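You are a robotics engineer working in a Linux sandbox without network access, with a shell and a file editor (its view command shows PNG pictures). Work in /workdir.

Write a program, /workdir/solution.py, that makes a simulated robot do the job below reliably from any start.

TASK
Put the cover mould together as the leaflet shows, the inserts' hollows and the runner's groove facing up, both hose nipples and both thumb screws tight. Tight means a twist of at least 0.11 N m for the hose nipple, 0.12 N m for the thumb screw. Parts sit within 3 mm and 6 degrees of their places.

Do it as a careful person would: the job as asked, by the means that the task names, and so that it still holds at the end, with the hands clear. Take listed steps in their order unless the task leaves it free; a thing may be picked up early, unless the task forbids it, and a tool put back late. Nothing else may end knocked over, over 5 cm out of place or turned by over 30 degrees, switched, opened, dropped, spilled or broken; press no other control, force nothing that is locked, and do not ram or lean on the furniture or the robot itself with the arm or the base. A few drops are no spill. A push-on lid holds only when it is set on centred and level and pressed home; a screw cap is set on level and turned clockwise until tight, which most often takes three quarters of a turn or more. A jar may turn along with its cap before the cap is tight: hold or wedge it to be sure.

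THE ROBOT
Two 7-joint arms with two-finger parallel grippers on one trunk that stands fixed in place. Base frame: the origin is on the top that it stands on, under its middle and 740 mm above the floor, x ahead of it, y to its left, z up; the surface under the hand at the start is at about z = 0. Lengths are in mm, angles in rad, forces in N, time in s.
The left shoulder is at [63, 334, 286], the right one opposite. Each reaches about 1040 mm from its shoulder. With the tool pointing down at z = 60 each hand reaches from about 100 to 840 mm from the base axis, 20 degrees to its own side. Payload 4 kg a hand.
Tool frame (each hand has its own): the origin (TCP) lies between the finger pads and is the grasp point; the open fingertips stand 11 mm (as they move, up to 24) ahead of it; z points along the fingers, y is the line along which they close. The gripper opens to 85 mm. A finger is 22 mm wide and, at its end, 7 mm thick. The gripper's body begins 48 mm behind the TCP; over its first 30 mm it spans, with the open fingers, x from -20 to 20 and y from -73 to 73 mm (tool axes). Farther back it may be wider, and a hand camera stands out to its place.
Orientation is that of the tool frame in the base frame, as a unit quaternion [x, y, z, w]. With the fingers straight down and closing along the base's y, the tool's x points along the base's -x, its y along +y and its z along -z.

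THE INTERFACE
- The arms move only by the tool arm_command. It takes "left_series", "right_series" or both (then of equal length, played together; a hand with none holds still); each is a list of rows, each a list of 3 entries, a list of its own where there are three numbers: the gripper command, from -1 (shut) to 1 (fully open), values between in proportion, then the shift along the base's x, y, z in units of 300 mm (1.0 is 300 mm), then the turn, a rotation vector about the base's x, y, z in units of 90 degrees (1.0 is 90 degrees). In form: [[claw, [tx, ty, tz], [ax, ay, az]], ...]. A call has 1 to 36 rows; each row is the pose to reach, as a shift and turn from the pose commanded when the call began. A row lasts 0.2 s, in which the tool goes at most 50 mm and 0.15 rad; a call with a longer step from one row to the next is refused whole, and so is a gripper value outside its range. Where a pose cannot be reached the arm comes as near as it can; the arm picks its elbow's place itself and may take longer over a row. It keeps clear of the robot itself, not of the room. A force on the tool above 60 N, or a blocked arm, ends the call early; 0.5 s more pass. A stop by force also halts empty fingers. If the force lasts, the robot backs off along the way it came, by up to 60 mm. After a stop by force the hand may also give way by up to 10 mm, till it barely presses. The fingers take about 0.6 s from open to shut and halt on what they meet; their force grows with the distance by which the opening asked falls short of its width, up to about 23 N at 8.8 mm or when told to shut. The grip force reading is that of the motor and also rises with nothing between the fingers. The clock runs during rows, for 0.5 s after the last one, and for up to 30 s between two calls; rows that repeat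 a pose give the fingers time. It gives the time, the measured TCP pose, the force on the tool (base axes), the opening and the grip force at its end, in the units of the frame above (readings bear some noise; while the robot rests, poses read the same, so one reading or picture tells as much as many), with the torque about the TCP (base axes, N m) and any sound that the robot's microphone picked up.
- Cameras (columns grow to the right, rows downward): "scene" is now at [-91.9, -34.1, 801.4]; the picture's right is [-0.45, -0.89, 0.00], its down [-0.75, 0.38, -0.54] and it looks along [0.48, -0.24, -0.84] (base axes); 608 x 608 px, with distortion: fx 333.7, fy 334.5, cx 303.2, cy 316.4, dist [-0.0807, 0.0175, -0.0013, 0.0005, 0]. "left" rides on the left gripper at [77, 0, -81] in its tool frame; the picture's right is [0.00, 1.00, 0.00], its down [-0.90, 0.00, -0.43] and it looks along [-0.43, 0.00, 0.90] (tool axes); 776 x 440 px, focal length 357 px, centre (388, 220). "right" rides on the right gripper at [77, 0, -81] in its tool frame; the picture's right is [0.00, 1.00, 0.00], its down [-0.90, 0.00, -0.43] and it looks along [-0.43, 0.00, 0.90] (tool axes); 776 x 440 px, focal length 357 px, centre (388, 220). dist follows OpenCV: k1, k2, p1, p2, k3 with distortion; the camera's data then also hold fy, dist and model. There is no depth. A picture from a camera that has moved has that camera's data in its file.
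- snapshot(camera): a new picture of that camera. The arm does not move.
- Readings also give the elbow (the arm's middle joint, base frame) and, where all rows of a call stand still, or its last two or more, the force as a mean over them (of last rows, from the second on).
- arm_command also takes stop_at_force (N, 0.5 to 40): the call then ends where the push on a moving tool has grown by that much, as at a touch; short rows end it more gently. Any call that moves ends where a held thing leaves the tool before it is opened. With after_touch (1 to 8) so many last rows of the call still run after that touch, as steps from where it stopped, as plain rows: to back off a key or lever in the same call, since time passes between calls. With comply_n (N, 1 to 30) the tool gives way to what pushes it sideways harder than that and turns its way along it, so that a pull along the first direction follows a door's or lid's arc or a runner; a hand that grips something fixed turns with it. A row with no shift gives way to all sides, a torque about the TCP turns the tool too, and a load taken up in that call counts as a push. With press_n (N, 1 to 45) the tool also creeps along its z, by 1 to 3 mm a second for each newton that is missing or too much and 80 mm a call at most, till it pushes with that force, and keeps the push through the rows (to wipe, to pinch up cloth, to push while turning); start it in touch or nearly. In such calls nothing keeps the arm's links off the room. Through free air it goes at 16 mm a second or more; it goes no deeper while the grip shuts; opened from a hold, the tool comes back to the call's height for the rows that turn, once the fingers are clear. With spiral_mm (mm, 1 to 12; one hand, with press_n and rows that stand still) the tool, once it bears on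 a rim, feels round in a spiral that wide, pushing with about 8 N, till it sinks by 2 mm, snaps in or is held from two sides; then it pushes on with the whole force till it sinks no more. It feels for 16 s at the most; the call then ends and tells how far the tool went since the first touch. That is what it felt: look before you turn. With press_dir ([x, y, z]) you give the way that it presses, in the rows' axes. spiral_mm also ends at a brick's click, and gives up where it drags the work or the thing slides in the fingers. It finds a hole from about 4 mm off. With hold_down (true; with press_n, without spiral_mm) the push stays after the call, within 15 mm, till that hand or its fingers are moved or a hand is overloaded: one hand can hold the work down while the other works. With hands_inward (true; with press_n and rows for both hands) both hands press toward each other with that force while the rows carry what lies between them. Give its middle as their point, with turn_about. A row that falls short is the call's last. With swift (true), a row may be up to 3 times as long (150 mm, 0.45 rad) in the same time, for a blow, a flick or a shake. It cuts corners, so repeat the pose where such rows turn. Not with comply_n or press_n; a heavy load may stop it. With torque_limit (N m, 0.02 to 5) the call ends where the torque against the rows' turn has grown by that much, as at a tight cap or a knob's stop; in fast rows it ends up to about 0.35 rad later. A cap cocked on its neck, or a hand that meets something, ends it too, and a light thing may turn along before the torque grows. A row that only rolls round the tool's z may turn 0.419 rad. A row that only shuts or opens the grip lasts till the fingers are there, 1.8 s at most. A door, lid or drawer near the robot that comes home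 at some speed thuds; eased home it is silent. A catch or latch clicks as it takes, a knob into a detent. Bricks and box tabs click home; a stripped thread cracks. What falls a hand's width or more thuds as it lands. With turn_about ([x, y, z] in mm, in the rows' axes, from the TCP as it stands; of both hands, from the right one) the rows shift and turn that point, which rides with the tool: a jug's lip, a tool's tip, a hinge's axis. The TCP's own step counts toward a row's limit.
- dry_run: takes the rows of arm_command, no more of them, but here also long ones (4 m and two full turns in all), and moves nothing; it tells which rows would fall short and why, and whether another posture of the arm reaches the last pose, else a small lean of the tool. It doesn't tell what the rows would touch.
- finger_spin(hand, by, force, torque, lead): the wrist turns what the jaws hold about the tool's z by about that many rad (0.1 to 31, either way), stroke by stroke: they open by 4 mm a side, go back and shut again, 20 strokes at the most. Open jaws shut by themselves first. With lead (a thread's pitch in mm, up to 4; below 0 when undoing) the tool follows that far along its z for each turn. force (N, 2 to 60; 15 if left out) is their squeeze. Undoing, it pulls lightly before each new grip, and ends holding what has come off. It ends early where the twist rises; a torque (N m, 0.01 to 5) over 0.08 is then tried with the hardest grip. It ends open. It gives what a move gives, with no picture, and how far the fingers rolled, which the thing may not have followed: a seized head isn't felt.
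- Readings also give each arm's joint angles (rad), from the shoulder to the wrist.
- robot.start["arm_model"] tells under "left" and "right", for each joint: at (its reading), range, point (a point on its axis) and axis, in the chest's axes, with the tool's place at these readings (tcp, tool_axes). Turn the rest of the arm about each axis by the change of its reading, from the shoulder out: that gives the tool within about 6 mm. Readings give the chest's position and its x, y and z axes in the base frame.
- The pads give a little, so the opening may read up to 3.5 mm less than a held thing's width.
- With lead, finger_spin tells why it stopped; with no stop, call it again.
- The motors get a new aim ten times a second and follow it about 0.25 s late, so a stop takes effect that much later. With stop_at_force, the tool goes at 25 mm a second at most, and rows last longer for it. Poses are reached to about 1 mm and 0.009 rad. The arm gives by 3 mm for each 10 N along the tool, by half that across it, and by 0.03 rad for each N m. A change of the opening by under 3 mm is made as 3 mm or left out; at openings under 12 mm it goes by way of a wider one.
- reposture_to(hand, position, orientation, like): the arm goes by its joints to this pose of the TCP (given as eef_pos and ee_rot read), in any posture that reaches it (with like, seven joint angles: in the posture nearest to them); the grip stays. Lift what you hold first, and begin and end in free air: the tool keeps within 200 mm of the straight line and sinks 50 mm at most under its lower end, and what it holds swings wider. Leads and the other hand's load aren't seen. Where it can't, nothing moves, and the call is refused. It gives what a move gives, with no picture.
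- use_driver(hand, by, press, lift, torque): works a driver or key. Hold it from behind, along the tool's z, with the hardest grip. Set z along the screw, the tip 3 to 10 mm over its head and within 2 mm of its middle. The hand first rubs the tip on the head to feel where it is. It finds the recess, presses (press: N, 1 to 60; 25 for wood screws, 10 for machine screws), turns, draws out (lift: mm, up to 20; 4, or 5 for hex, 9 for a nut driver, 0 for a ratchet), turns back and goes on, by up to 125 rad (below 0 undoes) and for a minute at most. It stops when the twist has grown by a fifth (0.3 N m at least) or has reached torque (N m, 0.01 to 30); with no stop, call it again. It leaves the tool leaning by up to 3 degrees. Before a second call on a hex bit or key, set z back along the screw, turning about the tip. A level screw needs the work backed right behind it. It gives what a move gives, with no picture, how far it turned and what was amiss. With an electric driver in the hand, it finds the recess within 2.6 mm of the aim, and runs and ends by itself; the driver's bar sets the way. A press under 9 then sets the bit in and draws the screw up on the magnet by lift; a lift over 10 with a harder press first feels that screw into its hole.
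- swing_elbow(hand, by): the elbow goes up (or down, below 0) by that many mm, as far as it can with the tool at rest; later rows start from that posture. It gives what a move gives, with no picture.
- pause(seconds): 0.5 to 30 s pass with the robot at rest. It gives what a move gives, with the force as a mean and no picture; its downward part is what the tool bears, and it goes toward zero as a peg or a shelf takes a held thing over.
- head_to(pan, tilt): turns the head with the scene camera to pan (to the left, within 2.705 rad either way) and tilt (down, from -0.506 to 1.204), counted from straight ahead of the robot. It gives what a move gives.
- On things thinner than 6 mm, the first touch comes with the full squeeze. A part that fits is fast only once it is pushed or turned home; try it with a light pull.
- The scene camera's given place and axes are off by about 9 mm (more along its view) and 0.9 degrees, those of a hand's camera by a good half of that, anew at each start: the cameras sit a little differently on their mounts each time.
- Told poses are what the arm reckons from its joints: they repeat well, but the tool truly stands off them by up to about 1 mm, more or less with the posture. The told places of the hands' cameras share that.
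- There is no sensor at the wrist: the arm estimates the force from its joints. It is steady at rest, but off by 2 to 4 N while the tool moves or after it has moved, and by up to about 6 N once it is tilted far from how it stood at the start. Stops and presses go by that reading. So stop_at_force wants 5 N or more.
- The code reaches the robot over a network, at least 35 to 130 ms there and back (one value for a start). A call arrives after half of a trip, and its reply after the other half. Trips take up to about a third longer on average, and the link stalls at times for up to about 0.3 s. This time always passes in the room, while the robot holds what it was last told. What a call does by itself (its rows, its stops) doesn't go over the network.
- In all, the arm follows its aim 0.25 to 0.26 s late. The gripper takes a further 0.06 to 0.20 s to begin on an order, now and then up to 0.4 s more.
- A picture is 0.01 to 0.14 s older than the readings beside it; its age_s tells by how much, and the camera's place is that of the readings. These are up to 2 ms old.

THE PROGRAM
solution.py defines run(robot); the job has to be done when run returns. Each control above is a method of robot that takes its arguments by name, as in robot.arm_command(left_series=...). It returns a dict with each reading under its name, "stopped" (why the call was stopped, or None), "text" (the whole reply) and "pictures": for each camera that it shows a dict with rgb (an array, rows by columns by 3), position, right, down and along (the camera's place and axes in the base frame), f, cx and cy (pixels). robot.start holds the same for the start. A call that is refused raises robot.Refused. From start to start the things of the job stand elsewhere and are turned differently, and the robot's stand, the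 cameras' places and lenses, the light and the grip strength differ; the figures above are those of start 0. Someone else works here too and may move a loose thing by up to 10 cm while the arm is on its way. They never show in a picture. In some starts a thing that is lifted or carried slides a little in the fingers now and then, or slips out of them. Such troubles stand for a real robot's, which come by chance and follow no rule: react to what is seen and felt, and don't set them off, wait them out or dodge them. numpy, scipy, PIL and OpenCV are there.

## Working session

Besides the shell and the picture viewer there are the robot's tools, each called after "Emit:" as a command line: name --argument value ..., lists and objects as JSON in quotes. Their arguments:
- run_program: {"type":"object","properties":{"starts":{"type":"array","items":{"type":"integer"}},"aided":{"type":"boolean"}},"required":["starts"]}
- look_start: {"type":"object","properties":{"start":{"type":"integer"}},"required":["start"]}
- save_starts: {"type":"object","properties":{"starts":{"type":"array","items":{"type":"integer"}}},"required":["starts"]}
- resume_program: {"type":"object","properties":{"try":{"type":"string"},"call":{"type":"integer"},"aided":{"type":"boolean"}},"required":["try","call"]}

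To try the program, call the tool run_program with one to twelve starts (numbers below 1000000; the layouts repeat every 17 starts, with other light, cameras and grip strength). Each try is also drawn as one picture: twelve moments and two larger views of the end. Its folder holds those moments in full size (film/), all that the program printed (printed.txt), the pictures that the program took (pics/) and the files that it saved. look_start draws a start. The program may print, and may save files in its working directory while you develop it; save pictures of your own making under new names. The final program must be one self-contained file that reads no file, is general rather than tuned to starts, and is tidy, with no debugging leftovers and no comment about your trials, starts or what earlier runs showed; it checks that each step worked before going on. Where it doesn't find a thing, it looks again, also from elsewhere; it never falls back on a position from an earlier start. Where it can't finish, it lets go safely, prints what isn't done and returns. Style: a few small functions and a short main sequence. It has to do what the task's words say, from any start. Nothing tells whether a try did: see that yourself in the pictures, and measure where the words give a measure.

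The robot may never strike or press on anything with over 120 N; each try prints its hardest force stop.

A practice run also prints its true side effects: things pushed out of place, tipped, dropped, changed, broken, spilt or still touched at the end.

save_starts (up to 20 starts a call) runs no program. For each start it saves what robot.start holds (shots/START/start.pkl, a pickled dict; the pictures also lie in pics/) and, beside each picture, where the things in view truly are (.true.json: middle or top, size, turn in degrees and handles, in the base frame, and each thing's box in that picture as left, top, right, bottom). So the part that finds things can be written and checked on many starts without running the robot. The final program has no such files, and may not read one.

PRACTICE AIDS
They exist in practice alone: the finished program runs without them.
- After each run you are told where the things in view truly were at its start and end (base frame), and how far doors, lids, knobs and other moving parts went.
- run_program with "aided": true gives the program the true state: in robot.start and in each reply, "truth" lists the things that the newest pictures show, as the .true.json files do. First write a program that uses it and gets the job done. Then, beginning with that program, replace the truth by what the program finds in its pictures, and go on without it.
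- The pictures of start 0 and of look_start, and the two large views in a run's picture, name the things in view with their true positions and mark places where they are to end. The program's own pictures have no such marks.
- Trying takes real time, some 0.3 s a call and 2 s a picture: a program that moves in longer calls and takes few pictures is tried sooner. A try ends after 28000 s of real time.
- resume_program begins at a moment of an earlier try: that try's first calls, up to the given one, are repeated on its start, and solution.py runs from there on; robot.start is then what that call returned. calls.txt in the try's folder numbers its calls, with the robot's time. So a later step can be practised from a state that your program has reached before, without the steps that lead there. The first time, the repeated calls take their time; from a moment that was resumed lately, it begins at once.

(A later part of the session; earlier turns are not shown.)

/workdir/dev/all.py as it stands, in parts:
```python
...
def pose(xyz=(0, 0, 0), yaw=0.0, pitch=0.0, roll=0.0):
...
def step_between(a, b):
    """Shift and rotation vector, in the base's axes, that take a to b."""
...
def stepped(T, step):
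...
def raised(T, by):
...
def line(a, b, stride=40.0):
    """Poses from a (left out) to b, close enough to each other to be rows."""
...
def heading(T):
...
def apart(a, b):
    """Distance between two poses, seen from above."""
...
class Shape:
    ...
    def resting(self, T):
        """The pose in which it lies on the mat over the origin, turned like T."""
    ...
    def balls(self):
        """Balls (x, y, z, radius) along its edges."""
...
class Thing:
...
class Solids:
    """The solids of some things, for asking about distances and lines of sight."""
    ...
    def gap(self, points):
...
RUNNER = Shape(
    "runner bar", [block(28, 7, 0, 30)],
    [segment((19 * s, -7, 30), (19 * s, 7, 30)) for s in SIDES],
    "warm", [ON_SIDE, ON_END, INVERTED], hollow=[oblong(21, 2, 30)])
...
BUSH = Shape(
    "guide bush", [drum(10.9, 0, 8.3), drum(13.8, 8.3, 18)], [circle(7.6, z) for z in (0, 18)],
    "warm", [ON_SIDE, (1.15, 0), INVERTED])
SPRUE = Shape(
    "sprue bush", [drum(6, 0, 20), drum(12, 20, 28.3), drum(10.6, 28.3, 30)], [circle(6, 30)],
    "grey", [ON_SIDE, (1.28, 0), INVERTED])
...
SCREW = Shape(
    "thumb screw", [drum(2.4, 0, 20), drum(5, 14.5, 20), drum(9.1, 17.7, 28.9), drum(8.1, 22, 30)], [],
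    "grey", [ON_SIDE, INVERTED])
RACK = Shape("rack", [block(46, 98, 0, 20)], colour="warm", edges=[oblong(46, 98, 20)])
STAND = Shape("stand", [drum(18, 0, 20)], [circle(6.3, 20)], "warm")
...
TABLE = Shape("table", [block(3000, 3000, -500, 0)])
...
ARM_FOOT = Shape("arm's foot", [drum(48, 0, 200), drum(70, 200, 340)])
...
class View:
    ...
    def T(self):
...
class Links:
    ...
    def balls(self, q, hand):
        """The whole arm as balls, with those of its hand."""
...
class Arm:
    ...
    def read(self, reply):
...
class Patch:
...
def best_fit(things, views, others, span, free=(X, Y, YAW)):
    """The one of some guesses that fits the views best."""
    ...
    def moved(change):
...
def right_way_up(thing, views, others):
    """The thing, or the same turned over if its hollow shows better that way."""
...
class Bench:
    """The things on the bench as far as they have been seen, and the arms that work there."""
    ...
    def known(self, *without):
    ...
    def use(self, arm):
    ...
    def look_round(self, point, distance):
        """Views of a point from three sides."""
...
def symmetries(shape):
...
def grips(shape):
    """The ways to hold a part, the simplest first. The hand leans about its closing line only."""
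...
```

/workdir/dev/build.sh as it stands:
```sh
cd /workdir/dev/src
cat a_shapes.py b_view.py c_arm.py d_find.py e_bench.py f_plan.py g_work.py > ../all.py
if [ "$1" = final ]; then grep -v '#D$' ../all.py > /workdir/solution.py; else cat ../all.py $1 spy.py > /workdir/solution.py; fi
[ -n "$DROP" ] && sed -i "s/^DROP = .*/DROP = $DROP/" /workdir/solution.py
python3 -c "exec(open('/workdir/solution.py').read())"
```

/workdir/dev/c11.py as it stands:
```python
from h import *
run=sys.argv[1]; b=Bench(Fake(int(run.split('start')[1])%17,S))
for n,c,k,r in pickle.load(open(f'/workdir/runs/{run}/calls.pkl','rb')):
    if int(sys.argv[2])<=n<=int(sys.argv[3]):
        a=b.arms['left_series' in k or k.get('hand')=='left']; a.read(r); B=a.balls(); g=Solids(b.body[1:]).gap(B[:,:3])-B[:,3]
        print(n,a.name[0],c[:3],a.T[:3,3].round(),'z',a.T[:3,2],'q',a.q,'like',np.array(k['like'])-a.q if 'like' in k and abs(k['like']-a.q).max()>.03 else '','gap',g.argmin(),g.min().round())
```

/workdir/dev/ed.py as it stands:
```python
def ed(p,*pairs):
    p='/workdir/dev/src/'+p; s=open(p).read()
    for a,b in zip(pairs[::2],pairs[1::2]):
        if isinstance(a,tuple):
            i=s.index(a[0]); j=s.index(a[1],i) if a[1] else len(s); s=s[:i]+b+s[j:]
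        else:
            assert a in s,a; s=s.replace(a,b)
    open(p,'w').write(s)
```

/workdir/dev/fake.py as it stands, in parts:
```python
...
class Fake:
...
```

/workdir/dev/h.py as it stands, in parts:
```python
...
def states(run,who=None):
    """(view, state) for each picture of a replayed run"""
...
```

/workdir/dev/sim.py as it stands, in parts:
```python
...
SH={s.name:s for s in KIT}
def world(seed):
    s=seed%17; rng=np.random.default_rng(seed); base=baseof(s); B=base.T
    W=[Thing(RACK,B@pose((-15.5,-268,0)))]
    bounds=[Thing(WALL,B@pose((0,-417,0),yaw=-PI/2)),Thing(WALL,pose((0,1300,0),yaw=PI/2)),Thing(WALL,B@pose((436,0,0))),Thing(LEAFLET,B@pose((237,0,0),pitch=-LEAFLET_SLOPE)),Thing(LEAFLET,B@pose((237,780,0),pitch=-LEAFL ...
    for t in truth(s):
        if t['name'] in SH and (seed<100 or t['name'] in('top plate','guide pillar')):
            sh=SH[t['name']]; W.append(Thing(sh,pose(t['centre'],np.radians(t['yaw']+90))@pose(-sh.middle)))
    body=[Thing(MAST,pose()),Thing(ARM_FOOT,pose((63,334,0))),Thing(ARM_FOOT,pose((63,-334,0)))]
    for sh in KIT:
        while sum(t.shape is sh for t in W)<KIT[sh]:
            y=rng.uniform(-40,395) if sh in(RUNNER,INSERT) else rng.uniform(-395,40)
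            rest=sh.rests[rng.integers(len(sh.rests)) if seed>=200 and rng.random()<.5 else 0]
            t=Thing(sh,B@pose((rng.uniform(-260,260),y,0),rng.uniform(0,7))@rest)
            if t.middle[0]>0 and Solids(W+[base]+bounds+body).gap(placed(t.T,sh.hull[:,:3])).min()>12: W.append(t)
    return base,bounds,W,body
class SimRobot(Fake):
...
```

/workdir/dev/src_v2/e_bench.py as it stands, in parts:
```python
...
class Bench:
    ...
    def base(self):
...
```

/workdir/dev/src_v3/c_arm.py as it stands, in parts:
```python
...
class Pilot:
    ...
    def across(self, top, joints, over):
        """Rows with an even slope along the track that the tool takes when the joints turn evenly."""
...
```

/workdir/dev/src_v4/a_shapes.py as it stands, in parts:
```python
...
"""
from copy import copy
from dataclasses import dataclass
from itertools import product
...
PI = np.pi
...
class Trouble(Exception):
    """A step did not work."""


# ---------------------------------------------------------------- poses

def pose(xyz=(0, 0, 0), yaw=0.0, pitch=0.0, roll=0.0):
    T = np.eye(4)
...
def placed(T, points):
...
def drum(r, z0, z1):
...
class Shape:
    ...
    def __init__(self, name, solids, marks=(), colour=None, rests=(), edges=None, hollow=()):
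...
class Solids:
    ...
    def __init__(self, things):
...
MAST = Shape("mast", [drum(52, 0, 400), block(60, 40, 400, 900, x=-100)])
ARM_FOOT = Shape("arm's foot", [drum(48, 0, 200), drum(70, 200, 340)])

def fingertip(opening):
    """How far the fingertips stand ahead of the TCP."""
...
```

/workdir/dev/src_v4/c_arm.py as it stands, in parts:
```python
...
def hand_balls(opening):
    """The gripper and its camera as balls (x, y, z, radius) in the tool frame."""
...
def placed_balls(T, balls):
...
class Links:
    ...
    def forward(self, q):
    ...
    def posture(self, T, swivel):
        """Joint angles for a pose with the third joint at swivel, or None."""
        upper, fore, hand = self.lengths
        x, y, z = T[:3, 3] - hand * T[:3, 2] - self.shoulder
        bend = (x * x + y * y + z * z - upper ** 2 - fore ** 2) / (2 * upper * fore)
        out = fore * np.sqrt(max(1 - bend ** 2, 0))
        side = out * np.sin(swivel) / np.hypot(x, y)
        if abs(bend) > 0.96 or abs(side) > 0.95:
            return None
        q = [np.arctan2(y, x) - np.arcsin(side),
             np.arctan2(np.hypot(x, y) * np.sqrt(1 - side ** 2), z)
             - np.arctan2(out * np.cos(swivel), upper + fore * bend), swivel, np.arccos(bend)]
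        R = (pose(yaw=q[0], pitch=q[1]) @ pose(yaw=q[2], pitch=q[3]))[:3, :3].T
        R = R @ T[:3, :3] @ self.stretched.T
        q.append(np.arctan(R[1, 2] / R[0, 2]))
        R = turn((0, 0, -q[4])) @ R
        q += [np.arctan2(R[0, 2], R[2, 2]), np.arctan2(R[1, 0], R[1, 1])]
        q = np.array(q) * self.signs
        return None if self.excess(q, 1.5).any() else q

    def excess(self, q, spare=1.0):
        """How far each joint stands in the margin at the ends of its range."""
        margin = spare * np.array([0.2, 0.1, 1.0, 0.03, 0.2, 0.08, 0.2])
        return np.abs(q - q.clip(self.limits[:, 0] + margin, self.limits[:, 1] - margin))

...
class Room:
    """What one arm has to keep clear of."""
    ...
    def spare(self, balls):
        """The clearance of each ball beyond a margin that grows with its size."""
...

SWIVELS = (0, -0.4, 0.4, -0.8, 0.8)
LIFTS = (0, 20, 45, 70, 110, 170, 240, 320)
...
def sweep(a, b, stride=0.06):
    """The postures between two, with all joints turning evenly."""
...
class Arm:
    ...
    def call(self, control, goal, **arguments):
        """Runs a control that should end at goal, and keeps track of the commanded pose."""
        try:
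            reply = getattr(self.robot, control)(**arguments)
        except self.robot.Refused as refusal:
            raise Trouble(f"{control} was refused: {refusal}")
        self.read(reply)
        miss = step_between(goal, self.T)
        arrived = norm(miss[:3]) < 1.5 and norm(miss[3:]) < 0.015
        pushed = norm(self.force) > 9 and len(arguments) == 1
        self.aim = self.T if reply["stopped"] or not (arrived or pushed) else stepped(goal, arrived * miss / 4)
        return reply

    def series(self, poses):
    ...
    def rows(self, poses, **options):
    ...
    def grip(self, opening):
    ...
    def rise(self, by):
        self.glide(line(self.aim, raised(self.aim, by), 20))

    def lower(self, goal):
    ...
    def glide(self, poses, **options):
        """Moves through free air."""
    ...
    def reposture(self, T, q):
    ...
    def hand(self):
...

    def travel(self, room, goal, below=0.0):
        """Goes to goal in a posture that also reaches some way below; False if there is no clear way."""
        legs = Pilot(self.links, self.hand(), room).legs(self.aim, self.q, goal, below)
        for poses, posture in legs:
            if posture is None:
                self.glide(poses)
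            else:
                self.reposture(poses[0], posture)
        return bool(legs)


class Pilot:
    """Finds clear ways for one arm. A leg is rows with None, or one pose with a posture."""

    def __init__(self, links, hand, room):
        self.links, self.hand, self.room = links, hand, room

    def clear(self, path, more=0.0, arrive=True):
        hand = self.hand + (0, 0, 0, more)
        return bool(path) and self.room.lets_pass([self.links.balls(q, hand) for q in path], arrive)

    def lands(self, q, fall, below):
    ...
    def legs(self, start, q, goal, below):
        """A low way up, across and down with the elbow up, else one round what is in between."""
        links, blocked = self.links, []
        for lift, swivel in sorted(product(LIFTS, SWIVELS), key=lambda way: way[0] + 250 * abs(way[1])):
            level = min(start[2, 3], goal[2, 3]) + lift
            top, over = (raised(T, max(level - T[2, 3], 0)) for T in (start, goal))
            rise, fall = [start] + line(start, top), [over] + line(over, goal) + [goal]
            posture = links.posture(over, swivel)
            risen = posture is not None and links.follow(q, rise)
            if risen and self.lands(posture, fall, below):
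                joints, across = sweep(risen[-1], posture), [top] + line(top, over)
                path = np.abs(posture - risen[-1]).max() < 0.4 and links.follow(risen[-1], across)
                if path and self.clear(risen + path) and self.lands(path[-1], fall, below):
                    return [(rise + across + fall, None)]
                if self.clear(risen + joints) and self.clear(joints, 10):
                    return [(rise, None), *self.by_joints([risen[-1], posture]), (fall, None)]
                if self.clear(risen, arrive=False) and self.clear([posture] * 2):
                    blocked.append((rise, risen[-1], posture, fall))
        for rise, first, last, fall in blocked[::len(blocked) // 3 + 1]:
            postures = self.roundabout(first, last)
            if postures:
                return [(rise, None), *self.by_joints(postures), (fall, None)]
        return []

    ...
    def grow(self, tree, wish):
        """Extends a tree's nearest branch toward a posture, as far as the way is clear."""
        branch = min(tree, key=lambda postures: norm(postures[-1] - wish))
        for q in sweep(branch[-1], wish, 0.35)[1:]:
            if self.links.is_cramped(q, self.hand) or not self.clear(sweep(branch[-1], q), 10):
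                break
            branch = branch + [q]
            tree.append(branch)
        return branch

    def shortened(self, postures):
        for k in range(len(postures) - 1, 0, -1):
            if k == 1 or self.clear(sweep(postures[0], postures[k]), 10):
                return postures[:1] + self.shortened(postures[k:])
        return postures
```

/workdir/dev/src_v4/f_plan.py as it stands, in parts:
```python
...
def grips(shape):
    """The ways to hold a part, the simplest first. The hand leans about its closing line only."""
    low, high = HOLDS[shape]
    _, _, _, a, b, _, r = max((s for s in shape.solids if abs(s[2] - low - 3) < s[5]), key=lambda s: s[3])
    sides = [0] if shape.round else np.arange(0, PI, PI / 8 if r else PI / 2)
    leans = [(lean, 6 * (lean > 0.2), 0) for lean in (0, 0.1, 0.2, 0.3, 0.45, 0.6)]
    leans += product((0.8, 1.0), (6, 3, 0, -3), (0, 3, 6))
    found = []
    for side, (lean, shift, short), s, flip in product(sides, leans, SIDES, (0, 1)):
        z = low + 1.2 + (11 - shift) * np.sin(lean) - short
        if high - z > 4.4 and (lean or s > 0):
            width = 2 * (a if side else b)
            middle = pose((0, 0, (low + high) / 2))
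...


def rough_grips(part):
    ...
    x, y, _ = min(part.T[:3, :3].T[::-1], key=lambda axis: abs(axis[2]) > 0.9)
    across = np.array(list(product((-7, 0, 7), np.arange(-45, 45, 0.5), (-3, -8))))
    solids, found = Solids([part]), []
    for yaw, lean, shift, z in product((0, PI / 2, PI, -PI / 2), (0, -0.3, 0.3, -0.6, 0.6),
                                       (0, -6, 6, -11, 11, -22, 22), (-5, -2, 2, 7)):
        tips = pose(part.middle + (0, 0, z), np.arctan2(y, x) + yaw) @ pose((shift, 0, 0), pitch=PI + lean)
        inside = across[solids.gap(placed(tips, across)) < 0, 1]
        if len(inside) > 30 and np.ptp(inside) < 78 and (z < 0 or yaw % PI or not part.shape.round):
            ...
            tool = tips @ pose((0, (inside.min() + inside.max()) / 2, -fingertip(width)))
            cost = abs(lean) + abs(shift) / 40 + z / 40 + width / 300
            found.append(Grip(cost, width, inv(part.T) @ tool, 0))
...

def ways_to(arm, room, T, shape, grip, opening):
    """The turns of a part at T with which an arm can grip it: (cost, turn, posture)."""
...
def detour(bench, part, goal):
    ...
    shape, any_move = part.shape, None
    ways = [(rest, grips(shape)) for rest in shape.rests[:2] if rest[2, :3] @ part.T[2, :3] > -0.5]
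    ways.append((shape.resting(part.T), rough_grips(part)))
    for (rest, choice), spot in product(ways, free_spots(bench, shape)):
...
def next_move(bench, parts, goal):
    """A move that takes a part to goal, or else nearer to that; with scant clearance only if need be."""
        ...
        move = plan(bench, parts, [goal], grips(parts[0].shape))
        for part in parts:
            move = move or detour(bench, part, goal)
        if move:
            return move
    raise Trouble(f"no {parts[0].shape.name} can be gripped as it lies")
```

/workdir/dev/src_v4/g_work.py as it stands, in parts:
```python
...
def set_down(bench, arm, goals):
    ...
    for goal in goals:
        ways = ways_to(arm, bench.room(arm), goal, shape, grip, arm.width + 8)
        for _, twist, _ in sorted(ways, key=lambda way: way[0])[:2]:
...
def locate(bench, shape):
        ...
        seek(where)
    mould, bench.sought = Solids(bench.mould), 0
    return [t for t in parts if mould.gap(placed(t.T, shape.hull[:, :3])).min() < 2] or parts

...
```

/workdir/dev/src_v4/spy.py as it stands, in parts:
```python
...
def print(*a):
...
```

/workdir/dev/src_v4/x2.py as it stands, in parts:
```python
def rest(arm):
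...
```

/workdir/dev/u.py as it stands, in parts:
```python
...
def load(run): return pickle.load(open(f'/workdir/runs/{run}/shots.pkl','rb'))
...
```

```bash
cd /workdir/dev; export OMP_NUM_THREADS=1; python - <<'E'
from ed import ed
ed('c_arm.py','[0.2, 0.1, 1.0, 0.03, 0.2, 0.08, 0.2]','[0.1, 0.1, 1.0, 0.05, 0.2, 0.08, 0.2]','SWIVELS = (0, -0.4, 0.4, -0.8, 0.8)','SWIVELS = (0, -0.2, 0.2, -0.45, 0.45, -0.8, 0.8)')
E
cat > src/x5.py <<'E'

def run(robot):
    import builtins
    a = Arm(robot, 'right'); a.opening = 34.6; P = pose((29, -409, 0))
    g = [g for g in grips(BUSH) if abs(np.arccos(-g.T[2, 2]) - .8) < .01]
    room = Room([Thing(TABLE, pose()), Thing(ARM_FOOT, pose((63, -334, 0)))], np.array([[0, 900, 0, 1.]]))
    c = [P @ s @ x.T for x in g for s in symmetries(BUSH)]
    tool = max((T for T in c if abs(heading(T) + 2.97) < .1 and a.links.posture(T, .2) is not None), key=lambda T: room.spare(placed_balls(T, hand_balls(34.6))).min())
    def say(s): builtins.print(s, step_between(tool, a.T), a.q, a.width, a.force)
    h = raised(tool, 48); q = a.links.posture(h, .2); mid = q.copy(); mid[1] -= .35
    a.reposture(a.links.forward(mid)[0], mid); a.reposture(h, q); say('hover')
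    builtins.print(robot.dry_run(**a.series(line(a.aim, stepped(tool, (0, 12, 0)), 10)))['text'][:700])
    a.rows([h] * 5); say('still')
    a.rows(line(a.aim, tool, 10) + [tool], stop_at_force=8); say('down')
    a.grip(0); say('grip'); a.rows(line(a.aim, h, 20)); say('up'); a.rows(line(a.aim, raised(h, 60), 40)); say('up')
E
sh build.sh x5.py
```

```text
(no output)
```

Emit:
resume_program --try "017_start33" --call 440

```text
start 33: the program ran to its end; ended at 1102 s after 8 calls; force stops 0; side effects: md bush0 is still touched; picture: runs/018_start33/film.png
truly, at the start (base frame, mm): runner bar middle [190.0, 118.0, 15.0], turned 8.0 degrees; cavity insert middle [-11.0, 140.0, 15.0], turned -40.0 degrees; cavity insert middle [415.0, 176.0, 15.0], turned 142.0 degrees; cavity insert middle [121.0, 151.0, 15.0], turned -128.0 degrees; cavity insert middle [273.0, 127.0, 15.0], turned 90.0 degrees; guide pillar middle [210.0, -313.0, 34.0], turned -90.0 degrees; guide pillar middle [210.0, -363.0, 34.0], turned -90.0 degrees; guide pillar middle [210.0, -413.0, 34.0], turned -90.0 degrees; top plate middle [359.0, -81.0, 10.0], turned -89.0 degrees; guide bush middle [29.0, -409.0, 9.0], turned 100.0 degrees; guide bush middle [362.0, -452.0, 9.0], turned -177.0 degrees; guide bush middle [426.0, -445.0, 9.0], turned 54.0 degrees; sprue bush middle [61.0, -159.0, 15.0], turned 63.0 degrees; locating ring middle [325.0, -368.0, 5.0], turned 103.0 degrees; hose nipple middle [314.0, -217.0, 20.0], turned -77.0 degrees; hose nipple middle [60.0, -88.0, 20.0], turned 3.0 degrees
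truly, at the end (base frame, mm): cavity insert middle [219.0, -73.0, 27.0], turned 90.0 degrees; guide pillar middle [154.0, -198.0, 42.0], turned -15.0 degrees; guide pillar middle [154.0, -41.0, 42.0], turned -120.0 degrees; guide pillar middle [246.0, -42.0, 42.0], turned -163.0 degrees; top plate middle [201.0, -119.0, 52.0], turned -90.0 degrees; guide bush middle [29.0, -409.0, 117.0], turned 100.0 degrees; guide bush middle [246.0, -198.0, 51.0], turned 43.0 degrees; guide bush middle [154.0, -197.0, 51.0], turned 161.0 degrees; guide bush middle [155.0, -41.0, 51.0], turned 31.0 degrees; sprue bush middle [61.0, -159.0, 15.0], turned 63.0 degrees; locating ring middle [325.0, -368.0, 5.0], turned 103.0 degrees; hose nipple middle [200.0, -241.0, 43.0], turned -25.0 degrees; hose nipple middle [200.0, 1.0, 43.0], turned -22.0 degrees; thumb screw middle [259.0, -367.0, 15.0], turned 34.0 degrees; thumb screw middle [330.0, -305.0, 15.0], turned 180.0 degrees; mould base middle [200.0, -120.0, 15.0], turned -90.0 degrees
hover [ 0.43  0.   48.25 -0.   -0.    0.  ] [-2.76  0.7  -0.14  2.37 -0.13  0.86 -0.14] 36.1 [-3.5 -1.  -1.7]
right hand would fall short: row 3, 4, 5 (row 3: the arm would meet the robot's body; short by 12.0 mm and 0.0 rad; another posture of the arm reaches the last pose)
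still [ 0.13  0.   48.25 -0.   -0.   -0.  ] [-2.76  0.7  -0.14  2.37 -0.13  0.86 -0.14] 36.1 [-3.2 -0.8 -1.9]
down [ 0.23  0.5  -0.55 -0.   -0.   -0.  ] [-2.74  0.86 -0.12  2.36 -0.14  0.7  -0.11] 36.1 [-1.6 -1.1 -1.1]
grip [ 0.33  0.5  -0.35 -0.   -0.   -0.  ] [-2.75  0.86 -0.12  2.36 -0.14  0.7  -0.11] 28.1 [-1.4 -1.3 -0.2]
up [-0.47 -0.1  48.15 -0.    0.   -0.  ] [-2.76  0.7  -0.14  2.37 -0.14  0.86 -0.14] 28.1 [-1.3 -1.7 -3.4]
up [ -0.37  -0.2  108.35   0.     0.    -0.  ] [-2.75  0.5  -0.13  2.34 -0.15  1.09 -0.15] 28.1 [-1.  -0.4 -5. ]
robot time 1101.8 calls 8 pictures 0 cpu 2 []
```

```bash
cd /workdir/dev; export OMP_NUM_THREADS=1; python - <<'E'
from h import *
b=Bench(Fake(16,S)); a=b.arms[0]
C=pickle.load(open('/workdir/runs/018_start33/calls.pkl','rb'))
def rep(T,w):
    B=placed_balls(T,hand_balls(w)); g=np.hypot(B[:,0]-63,B[:,1]+334)-B[:,3]; k=np.argsort(g)[:4]; print(T[:3,3],T[:3,2],T[:3,0],[(int(i),B[i].round(),round(g[i],1)) for i in k])
a.read(C[3][3]); tool=a.T
for T in [tool]+line(raised(tool,48),stepped(tool,(0,12,0)),10)[1:3]: rep(T,36)
for n,c,k,r in pickle.load(open('/workdir/runs/017_start33/calls.pkl','rb')):
    if n in(442,445,448): a.read(r); rep(a.T,36)
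# smallest gaps reached in all runs
import glob
out=[]
for d in glob.glob('/workdir/runs/01[37]*/calls.pkl'):
    for n,c,k,r in pickle.load(open(d,'rb')):
        a=b.arms['left_series' in k or k.get('hand')=='left']; a.read(r); B=a.balls(); g=Solids(b.body[1:]).gap(B[1:,:3])-B[1:,3]
        out.append((round(g.min()),int(g.argmin())-7,d[14:25],tuple(B[1+g.argmin(),:3].round(-1))))
print(sorted(set(out))[:14])
E
python c11.py 017_start43 586 596
```

```text
[  16.9 -411.8   33. ] [ 0.69  0.18 -0.7 ] [-0.67 -0.18 -0.72] [(19, array([  30., -386.,   25.,    4.]), np.float64(58.0)), (22, array([  22., -387.,   30.,    6.]), np.float64(60.8)), (20, array([  25., -387.,   20.,    4.]), np.float64(62.3)), (23, array([  16., -388.,   37.,    6.]), np.float64(66.6))]
[  16.9 -407.    61.8] [ 0.69  0.18 -0.7 ] [-0.67 -0.18 -0.72] [(19, array([  30., -381.,   54.,    4.]), np.float64(54.0)), (22, array([  22., -382.,   59.,    6.]), np.float64(57.1)), (20, array([  25., -383.,   48.,    4.]), np.float64(58.4)), (21, array([  19., -384.,   43.,    4.]), np.float64(63.0))]
[  16.9 -404.6   52.2] [ 0.69  0.18 -0.7 ] [-0.67 -0.18 -0.72] [(19, array([  30., -379.,   44.,    4.]), np.float64(52.1)), (22, array([  22., -379.,   49.,    6.]), np.float64(55.3)), (20, array([  25., -380.,   39.,    4.]), np.float64(56.5)), (21, array([  19., -382.,   33.,    4.]), np.float64(61.2))]
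[  13.3 -407.8   78.5] [ 0.7  -0.15 -0.7 ] [-0.68  0.15 -0.72] [(28, array([   1., -371.,   98.,   18.]), np.float64(54.2)), (22, array([  30., -388.,   75.,    6.]), np.float64(57.7)), (19, array([  37., -391.,   71.,    4.]), np.float64(59.1)), (23, array([  23., -386.,   82.,    6.]), np.float64(60.5))]
[  13.9 -407.9   75.4] [ 0.7  -0.15 -0.7 ] [-0.68  0.15 -0.72] [(28, array([   2., -372.,   94.,   18.]), np.float64(53.7)), (22, array([  30., -388.,   72.,    6.]), np.float64(57.5)), (19, array([  37., -391.,   68.,    4.]), np.float64(59.0)), (23, array([  23., -386.,   79.,    6.]), np.float64(60.2))]
[   9.8 -408.1  139.2] [ 0.69 -0.18 -0.7 ] [-0.68  0.16 -0.71] [(28, array([  -1., -371.,  158.,   18.]), np.float64(56.1)), (22, array([  27., -389.,  136.,    6.]), np.float64(60.0)), (19, array([  34., -392.,  131.,    4.]), np.float64(61.4)), (23, array([  20., -387.,  143.,    6.]), np.float64(62.7))]
[(-1, -6, '017_start37', (np.float64(110.0), np.float64(20.0), np.float64(410.0))), (0, -6, '017_start37', (np.float64(110.0), np.float64(20.0), np.float64(410.0))), (0, -5, '013_start26', (np.float64(30.0), np.float64(50.0), np.float64(590.0))), (1, -6, '017_start37', (np.float64(110.0), np.float64(20.0), np.float64(410.0))), (2, -6, '017_start37', (np.float64(110.0), np.float64(20.0), np.float64(410.0))), (3, -6, '017_start37', (np.float64(110.0), np.float64(20.0), np.float64(410.0))), (4, -5, '013_start26', (np.float64(30.0), np.float64(60.0), np.float64(610.0))), (4, -5, '017_start33', (np.float64(-10.0), np.float64(-110.0), np.float64(640.0))), (4, 1, '013_start33', (np.float64(150.0), np.float64(390.0), np.float64(260.0))), (4, 1, '017_start33', (np.float64(130.0), np.float64(-280.0), np.float64(150.0))), (4, 29, '017_start33', (np.float64(-20.0), np.float64(-360.0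), np.float64(180.0))), (5, 1, '017_start33', (np.float64(130.0), np.float64(-280.0), np.float64(150.0))), (5, 28, '017_start33', (np.float64(0.0), np.float64(-370.0), np.float64(90.0))), (5, 28, '017_start33', (np.float64(0.0), np.float64(-370.0), np.float64(100.0)))]
586 r rep [ 264. -241.   79.] z [-0.09 -0.51 -0.85] q [ 0.87  0.58  0.08  2.21  0.34  0.85 -0.86] like  gap 0 38.0
587 r rep [ 216. -401.  153.] z [-0.11 -0.83 -0.54] q [ 1.36  0.74  0.83  2.47  0.32  0.83 -2.5 ] like [-0.02 -0.01 -0.03 -0.    0.02  0.01 -0.03] gap 0 30.0
588 r arm [ 211. -408.   89.] z [-0.12 -0.83 -0.54] q [ 1.26  0.96  0.69  2.49  0.24  0.6  -2.54] like  gap 0 28.0
590 r arm [ 212. -407.   41.] z [-0.12 -0.83 -0.54] q [ 1.21  1.12  0.6   2.45  0.16  0.48 -2.56] like  gap 0 32.0
591 r arm [ 212. -407.   41.] z [-0.12 -0.83 -0.54] q [ 1.22  1.12  0.61  2.46  0.16  0.48 -2.57] like  gap 0 32.0
592 r arm [ 213. -407.   89.] z [-0.11 -0.83 -0.54] q [ 1.26  0.96  0.69  2.49  0.24  0.6  -2.55] like  gap 0 28.0
593 r arm [ 213. -408.  200.] z [-0.12 -0.83 -0.54] q [ 1.45  0.57  0.94  2.46  0.41  1.   -2.49] like  gap 37 32.0
595 r arm [ 213. -408.  199.] z [-0.12 -0.83 -0.54] q [ 1.45  0.56  0.94  2.46  0.41  1.   -2.49] like  gap 37 32.0
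596 r rep [ 431. -290.   99.] z [ 0.38 -0.42 -0.82] q [ 1.17  0.62  0.79  2.33  0.68  0.26 -1.79] like [-0.01 -0.   -0.01  0.    0.05  0.   -0.05] gap 0 35.0
```

```bash
cd /workdir/dev; export OMP_NUM_THREADS=1; cat rp.py; sed -n 588,598p ../runs/017_start43/calls.txt
```

```text
"""replays a run with its own solution.py; saves for each picture the state of the bench then (states.pkl)"""
import sys,types,pickle,os,numpy as np,cv2,traceback
def replay(run):
    D=f'/workdir/runs/{run}/'; S=types.ModuleType('R'); sys.modules['R']=S; exec(open(D+'solution.py').read(),S.__dict__)
    calls={c[0]:c for c in pickle.load(open(D+'calls.pkl','rb'))}; shots={p['n']:p for p in pickle.load(open(D+'shots.pkl','rb'))}
    class R:
        class Refused(Exception): pass
        start=pickle.load(open(f'/workdir/shots/{run.split("start")[1]}/start.pkl','rb')); n=0; truth=[]; seen={}
        def __getattr__(s,name):
            def f(**k):
                R.n+=1
                if name=='snapshot': p=shots[R.n]; return dict(pictures={k['camera']:dict(p,rgb=cv2.imdecode(p['png'],1))})
                assert calls[R.n][1]==name,(R.n,name); return calls[R.n][3]
            return f
    S.SPY=R; out={}; B=[]; init=S.Bench.__init__
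    def ini(b,r): init(b,r); B.append(b)
    S.Bench.__init__=ini; view=S.Arm.view; L=lambda ts:[(t.shape.name,t.T.copy()) for t in ts if t]
    def vw(a):
        v=view(a); b=B[0]; out[R.n]=dict(who=sys._getframe(1).f_code.co_name,fix=a.camera.fix.copy(),mould=L(b.mould),loose=L(b.loose),bounds=L(b.bounds),held=L([a.held])); return v
    S.Arm.view=vw
    try: S._run(R())
    except Exception: print(traceback.format_exc()[-300:])
    print(run,R.n,len(out)); pickle.dump(out,open(D+'states.pkl','wb'))
for r in sys.argv[1:]: replay(r)
588 1541.7 s arm_command
589 1541.8 s snapshot
590 1544.6 s arm_command
591 1545.8 s arm_command
592 1547.0 s arm_command
593 1549.0 s arm_command
594 1551.2 s arm_command
595 1554.5 s reposture_to
596 1558.3 s reposture_to
597 1561.5 s reposture_to
598 1563.4 s reposture_to
```

```bash
cd /workdir/dev; export OMP_NUM_THREADS=1; sed "s#start=pickle.load(open(f'/workdir/shots.*start.pkl','rb'));#start=pickle.load(open(D+'start.pkl','rb'));#; s#                assert calls#                if R.n not in calls:\n                    a=B[0].active; L=a.links; qs=np.linspace(a.q,k['like'],9); print(a.q,np.array(k['like']))\n                    for q in qs: b=L.balls(q,a.hand()); g=S.Solids(B[0].body).gap(b[8:,:3])-b[8:,3]; u=np.linalg.norm(b[8:,None,:3]-b[:6,:3],axis=2)-b[8:,3:]-b[:6,3]; print(L.forward(q)[0][:3,3],g.argmin(),g.min().round(),u.min(0),u.argmin(0))\n                    raise SystemExit\n                assert calls#" rp.py > rp2.py; python rp2.py 017_start40 & python rp2.py 017_start43; wait
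```

```text
[-1.46  0.83 -0.76  2.37  0.08  0.79  2.38] [-0.61  0.52 -0.19  2.16  0.33  0.99  0.51]
[ 193.41 -340.09   91.78] 1 35.0 [122.43 157.82 203.43 257.46 154.86  98.13] [3 7 7 7 7 7]
[ 186.58 -353.76   83.53] 30 28.0 [128.59 159.99 203.6  256.25 153.77  97.18] [3 7 7 7 7 7]
[ 182.16 -369.59   77.87] 30 18.0 [135.63 162.25 203.8  255.   152.65  96.19] [7 7 7 7 7 7]
[ 180.52 -387.04   74.98] 30 12.0 [140.57 164.59 204.02 253.72 151.5   95.18] [7 7 7 7 7 7]
[ 181.93 -405.49   74.97] 30 10.0 [145.59 167.02 204.27 252.41 150.32  94.14] [7 7 7 7 7 7]
[ 186.48 -424.3    77.91] 30 12.0 [150.71 169.52 204.54 251.06 149.11  93.07] [7 7 7 7 7 7]
[ 194.14 -442.8    83.82] 30 17.0 [155.9  172.11 204.85 249.69 147.87  91.97] [7 7 7 7 7 7]
[ 204.71 -460.36   92.66] 30 26.0 [161.17 174.77 205.18 248.28 146.6   90.85] [7 7 7 7 7 7]
[ 217.87 -476.43  104.34] 30 39.0 [166.51 177.51 205.54 246.84 145.3   89.7 ] [7 7 7 7 7 7]
[ 1.45  0.57  0.94  2.46  0.41  1.   -2.49] [ 1.    0.76  0.46  1.81 -0.05  1.45  0.06]
[ 212.1  -407.46  199.34] 29 32.0 [ 89.6  135.52 187.51 246.21 144.75  89.22] [2 7 7 7 7 7]
[ 222.83 -387.41  194.02] 29 44.0 [104.11 141.82 187.99 242.88 141.73  86.54] [2 7 7 7 7 7]
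[ 232.08 -365.92  187.28] 29 59.0 [123.75 148.77 188.75 239.4  138.56  83.73] [2 7 7 7 7 7]
[ 239.96 -343.03  179.48] 29 78.0 [137.33 156.29 189.77 235.79 135.26  80.79] [6 7 7 7 7 7]
[ 246.58 -318.77  171.04] 33 93.0 [149.77 164.31 191.05 232.05 131.83  77.72] [6 7 7 7 7 7]
[ 252.1  -293.2   162.45] 33 97.0 [159.8  172.75 192.58 228.19 128.28  74.54] [5 7 7 7 7 7]
[ 256.7  -266.42  154.27] 39 105.0 [170.38 181.54 194.35 224.23 124.61  71.24] [4 7 7 7 7 7]
[ 260.6  -238.56  147.05] 39 116.0 [179.28 188.78 196.33 220.18 120.84  67.83] [4 6 7 7 7 7]
[ 264.06 -209.83  141.36] 1 112.0 [188.93 195.67 198.51 216.04 116.97  64.32] [4 6 7 7 7 7]
```

```bash
cd /workdir/dev; export OMP_NUM_THREADS=1; python - <<'E'
from ed import ed
ed('a_shapes.py','[drum(48, 0, 200), drum(70, 200, 340)]','[drum(55, 0, 200), drum(70, 200, 340)]',
'''    """A step did not work."""
''','''    """A step did not work."""


class Refusal(Trouble):
    """The robot refused a call, and nothing moved."""
''')
ed('c_arm.py','[0.1, 0.1, 1.0, 0.05, 0.2, 0.08, 0.2]','[0.2, 0.1, 1.0, 0.03, 0.2, 0.08, 0.2]','SWIVELS = (0, -0.2, 0.2, -0.45, 0.45, -0.8, 0.8)','SWIVELS = (0, -0.4, 0.4, -0.8, 0.8)',
'''with the third joint at swivel, or None."""''','''with the third joint as near swivel as the first one lets it; or None."""''',
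('        if abs(bend) > 0.96 or abs(side) > 0.95:','             - np.arctan2(out'),'''        if abs(bend) > 0.96 or abs(side) > 0.95:
            return None
        first = np.clip(np.arctan2(y, x) - np.arcsin(side), *(self.limits[0] + (0.31, -0.31)))
        side = np.sin(np.arctan2(y, x) - first)
        if abs(side) * np.hypot(x, y) > 0.8 * out:
            return None
        swivel = np.arcsin(side * np.hypot(x, y) / out)
        q = [first, np.arctan2(np.hypot(x, y) * np.sqrt(1 - side ** 2), z)
''',
'raise Trouble(f"{control} was refused','raise Refusal(f"{control} was refused',
'''        self.glide(line(self.aim, raised(self.aim, by), 20))
''','''        stop = self.rows(line(self.aim, raised(self.aim, by), 20))["stopped"]
        if stop:
            raise Trouble(stop)
''',
('    def travel(self','\n\nclass Pilot'),'''    def travel(self, room, goal, below=0.0):
        """Goes to goal in a posture that also reaches some way below; False if there is no clear way."""
        for berth in (12, 25, 45):
            legs = Pilot(self.links, self.hand(), room, berth).legs(self.aim, self.q, goal, below)
            with suppress(Refusal):
                for poses, posture in legs:
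                    if posture is None:
                        self.glide(poses)
                    else:
                        self.reposture(poses[0], posture)
                return bool(legs)
            print('REFUSED', berth, self.q, goal[:3, 3], '#', SPY.n)  #D
        return False
''',
('    def __init__(self, links, hand, room):','\n    def clear'),'''    def __init__(self, links, hand, room, berth):
        self.links, self.hand, self.room = links, hand, room
        self.berth = berth  # the extra room that the hand is given in moves by the joints
''','self.clear(joints, 10)','self.clear(joints, self.berth)','sweep(branch[-1], q), 10)','sweep(branch[-1], q), self.berth)','postures[k]), 10)','postures[k]), self.berth)')
ed('a_shapes.py','from copy import copy\n','from contextlib import suppress\nfrom copy import copy\n')
ed('f_plan.py',"across = np.array(list(product((-7, 0, 7), np.arange(-45, 45, 0.5), (-3, -8))))",
"""across = np.array(list(product((-11, -7, 0, 7, 11), np.arange(-45, 45, 0.5), (0, -3, -8, -16))))
    inner = (np.abs(across[:, 0]) < 8) & (across[:, 2] < 0)""",
('        inside = across[solids','            cost = abs(lean)'),'''        hit = solids.gap(placed(tips, across)) < 0
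        inside, held = across[hit, 1], across[hit & inner, 1]
        if len(held) > 30 and np.ptp(inside) < min(np.ptp(held) + 1.5, 78) and (
                z < 0 or yaw % PI or not part.shape.round):
            width = np.ptp(inside) + 0.5
            tool = tips @ pose((0, (inside.min() + inside.max()) / 2, -fingertip(width)))
''','(-5, -2, 2, 7)):','(-11, -8, -5, -2, 2, 7)):')
ed('g_work.py','ways = ways_to(arm, bench.room(arm), goal, shape, grip, arm.width + 8)','ways = ways_to(arm, bench.room(arm), raised(goal, 2.5), shape, grip, arm.width + 8)',
'''    mould, bench.sought = Solids(bench.mould), 0
''','''    for part in parts:
        if shape.hollow and not part.upright:
            views = bench.look_round(part.middle, 170)
            seen = best_fit([part], views, bench.known(part), 3)
            part.T = right_way_up(seen, views, bench.known(part)).T if seen.score > 0.4 else part.T
    mould, bench.sought = Solids(bench.mould), 0
''')
s=open('sim.py').read()
s=s.replace('''    body=[Thing(MAST''','''    import glob
    for f in sorted(glob.glob('/workdir/runs/*/states.pkl'))[::-1] if seed<100 else ():
        if int(f.split('start')[1].split('/')[0])%17==s:
            st=next((x for x in pickle.load(open(f,'rb')).values() if x['who']=='take'),None)
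            if st and len(st['mould'])==1 and len(st['loose'])>=21: W=[Thing(SH[n],T) for n,T in st['loose']]; break
    body=[Thing(MAST''')
open('sim.py','w').write(s)
E
sh build.sh; (python -u sim.py -v 1 | cut -c1-150 > o1 2>&1 &) ; python -u sim.py 16 9 0 11 | cut -c1-300; cat o1
```

```text
16 t 3615 cpu 53 rep 117 left 4 wall 7 swivel 0.9 0 NOTDONE 0 []
9 t 3538 cpu 22 rep 82 left 2 wall 3 swivel 0.8 0 NOTDONE 0 []
0 t 3570 cpu 26 rep 92 left 0 wall 6 swivel 0.8 0 NOTDONE 0 []
11 t 3644 cpu 39 rep 107 left 4 wall 2 swivel 0.7 2 NOTDONE 0 []
```

```bash
cd /workdir/dev; sleep 45; cat o1
```

```text
(no output)
```

```bash
cd /workdir/dev; sleep 20; cat o1
```

```text
calib right 5 [300. -20.   0.] 0.0 0.9 [0. 0. 0. 0. 0. 0.]
missing [] [('thumb screw', array([ 194., -278.,   15.]), 0.9), ('hose nipple', array([ 420., -344.,   10.]), 0.9)] # 0
== runner bar right [124.31  -7.7   15.  ] 1.0 lean 0.00 w 14 # 0
== cavity insert right [152.53  92.28  15.  ] 1.0 lean 0.00 w 20 # 0
== cavity insert right [443.32 167.98  15.  ] 1.0 lean 0.00 w 20 # 0
== cavity insert right [133.85 208.2   15.  ] 1.0 lean 0.00 w 20 # 0
== cavity insert left [314.19 326.2   15.  ] 1.0 lean 0.00 w 20 # 0
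calib left 5 [300. -20.   0.] 0.0 0.9 [0. 0. 0. 0. 0. 0.]
== hose nipple right [ 474.26 -197.03   20.  ] 1.0 lean 0.00 w 22.2 # 0
=> hose nipple right [ 419.95 -343.72   10.17] -0.3 lean 2.14 w 22.2 # 0
== hose nipple left [160.    19.78   8.76] -0.0 lean 1.00 w 22.2 # 0
== guide pillar right [ 310.11 -213.16   34.  ] 1.0 lean 0.00 w 14 # 0
== guide pillar right [ 309.87 -263.32   34.  ] 1.0 lean 0.00 w 14 # 0
== guide pillar right [ 309.99 -313.2    34.  ] 1.0 lean 0.00 w 14 # 0
== guide pillar right [ 309.94 -363.24   34.  ] 1.0 lean 0.00 w 14 # 0
== top plate right [459.08   3.89  10.  ] 1.0 lean 0.00 w 44 # 0
== guide bush right [ 380.42 -311.42    9.  ] 1.0 lean 0.00 w 27.6 # 0
== guide bush right [ 555.6  -325.48    9.  ] 1.0 lean 0.00 w 27.6 # 0
== guide bush right [  54.57 -100.01    9.  ] 1.0 lean 0.30 w 27.6 # 0
== guide bush right [ 145.04 -308.98    9.  ] 1.0 lean 0.60 w 27.6 # 0
== sprue bush left [ 126.28 -157.75   15.  ] 1.0 lean 0.00 w 24 # 0
== locating ring right [ 482.73 -317.68    5.  ] 1.0 lean 0.00 w 57.4 # 0
== thumb screw right [109.99 -55.66  15.  ] 1.0 lean 0.00 w 18.2 # 0
1 t 2640 cpu 200 rep 99 left 3 wall 7 swivel 1.3 1 NOTDONE 0 ['TROUBLE <module>:96 run:1693 attempt:1675 assemble:1645 fill:1617 next_move:1331 detour
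```

```bash
cd /workdir/dev; export OMP_NUM_THREADS=1; python - <<'E'
from ed import ed
ed('f_plan.py','''    ways = [(rest, grips(shape)) for rest in shape.rests[:2] if rest[2, :3] @ part.T[2, :3] > -0.5]
''','''    rests = shape.rests[:2] + [raised(rest, 4) for rest in shape.rests[1:2]]
    ways = [(rest, grips(shape)) for rest in rests if rest[2, :3] @ part.T[2, :3] > -0.5]
''','if high - z > 4.4 and','if high - z > 4.3 and')
E
sh build.sh; cat > q10.py <<'E'
import sys
sys.argv=sys.argv[:1]
from sim import *
import sim; sim.RB=RB=SimRobot(1)
b=Bench(RB); b.base=RB.base; b.bounds=RB.bounds; b.calibrated={a:b.base.T for a in b.arms}; b.active=b.arms[1]; b.use(b.arms[0])
for sh,k,xy in [(SCREW,2,(194,-279)),(SCREW,2,(470,-250)),(SPRUE,3,(470,-250)),(BUSH,3,(470,-250)),(BUSH,2,(470,-250)),(RUNNER,3,(470,-250))]:
    part=Thing(sh,pose((*xy,0))@sh.rests[k]); b.loose=[t for t in RB.W if t.shape in(RACK,STAND)]+[part]; goal=b.base.T@pose((0,21,58))
    for _ in range(4):
        t=time.time(); m=next_move(b,[part],goal); print(sh.name,m.arm.name,part.middle,part.T[2,2].round(1),'->',m.goal[:3,3],m.goal[2,2].round(1),'lean %.2f'%np.arccos(-m.grip.T[2,2]),m.grip.width,m.grip.short,b.margin,round(time.time()-t),flush=True)
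        if apart(m.goal,goal)<1: break
        part.T=pose((*m.goal[:2,3],0))@sh.resting(m.goal)
E
timeout 550 python q10.py
```

```text
thumb screw right [ 194. -279.   15.] -1.0 -> [440.   -5.   13.1] 0.0 lean 2.34 18.2 0 0.15 8
thumb screw right [440.   -5.    9.1] 0.0 -> [300.   1.  58.] 1.0 lean 0.80 18.2 3 0.15 0
thumb screw right [ 470. -250.   15.] -1.0 -> [440.   -5.   13.1] 0.0 lean 2.34 18.2 0 0.15 9
thumb screw right [440.   -5.    9.1] 0.0 -> [300.   1.  58.] 1.0 lean 0.80 18.2 3 0.15 0
sprue bush right [ 470. -250.   15.] -1.0 -> [425. -20.  16.] 0.0 lean 2.54 24 0 0.15 7
sprue bush right [425. -20.  12.] 0.0 -> [300.   1.  58.] 1.0 lean 1.00 24 3 0.15 0
guide bush right [ 470. -250.    9.] -1.0 -> [440.  -11.   13.8] 0.0 lean 2.14 27.6 0 0.15 2
guide bush right [440.  -11.   13.8] 0.0 -> [300.   1.  58.] 1.0 lean 0.80 27.6 0 0.15 0
guide bush right [ 470.   -250.     13.63] 0.4 -> [300.   1.  58.] 1.0 lean 1.00 27.6 0 0.15 1
runner bar left [ 470. -250.   15.] -1.0 -> [150.61  -9.39  28.  ] 0.0 lean 2.14 14 0 0.15 2
runner bar left [150.61  -9.39  28.  ] 0.0 -> [300.   1.  58.] 1.0 lean 0.80 14 0 0.15 0
```

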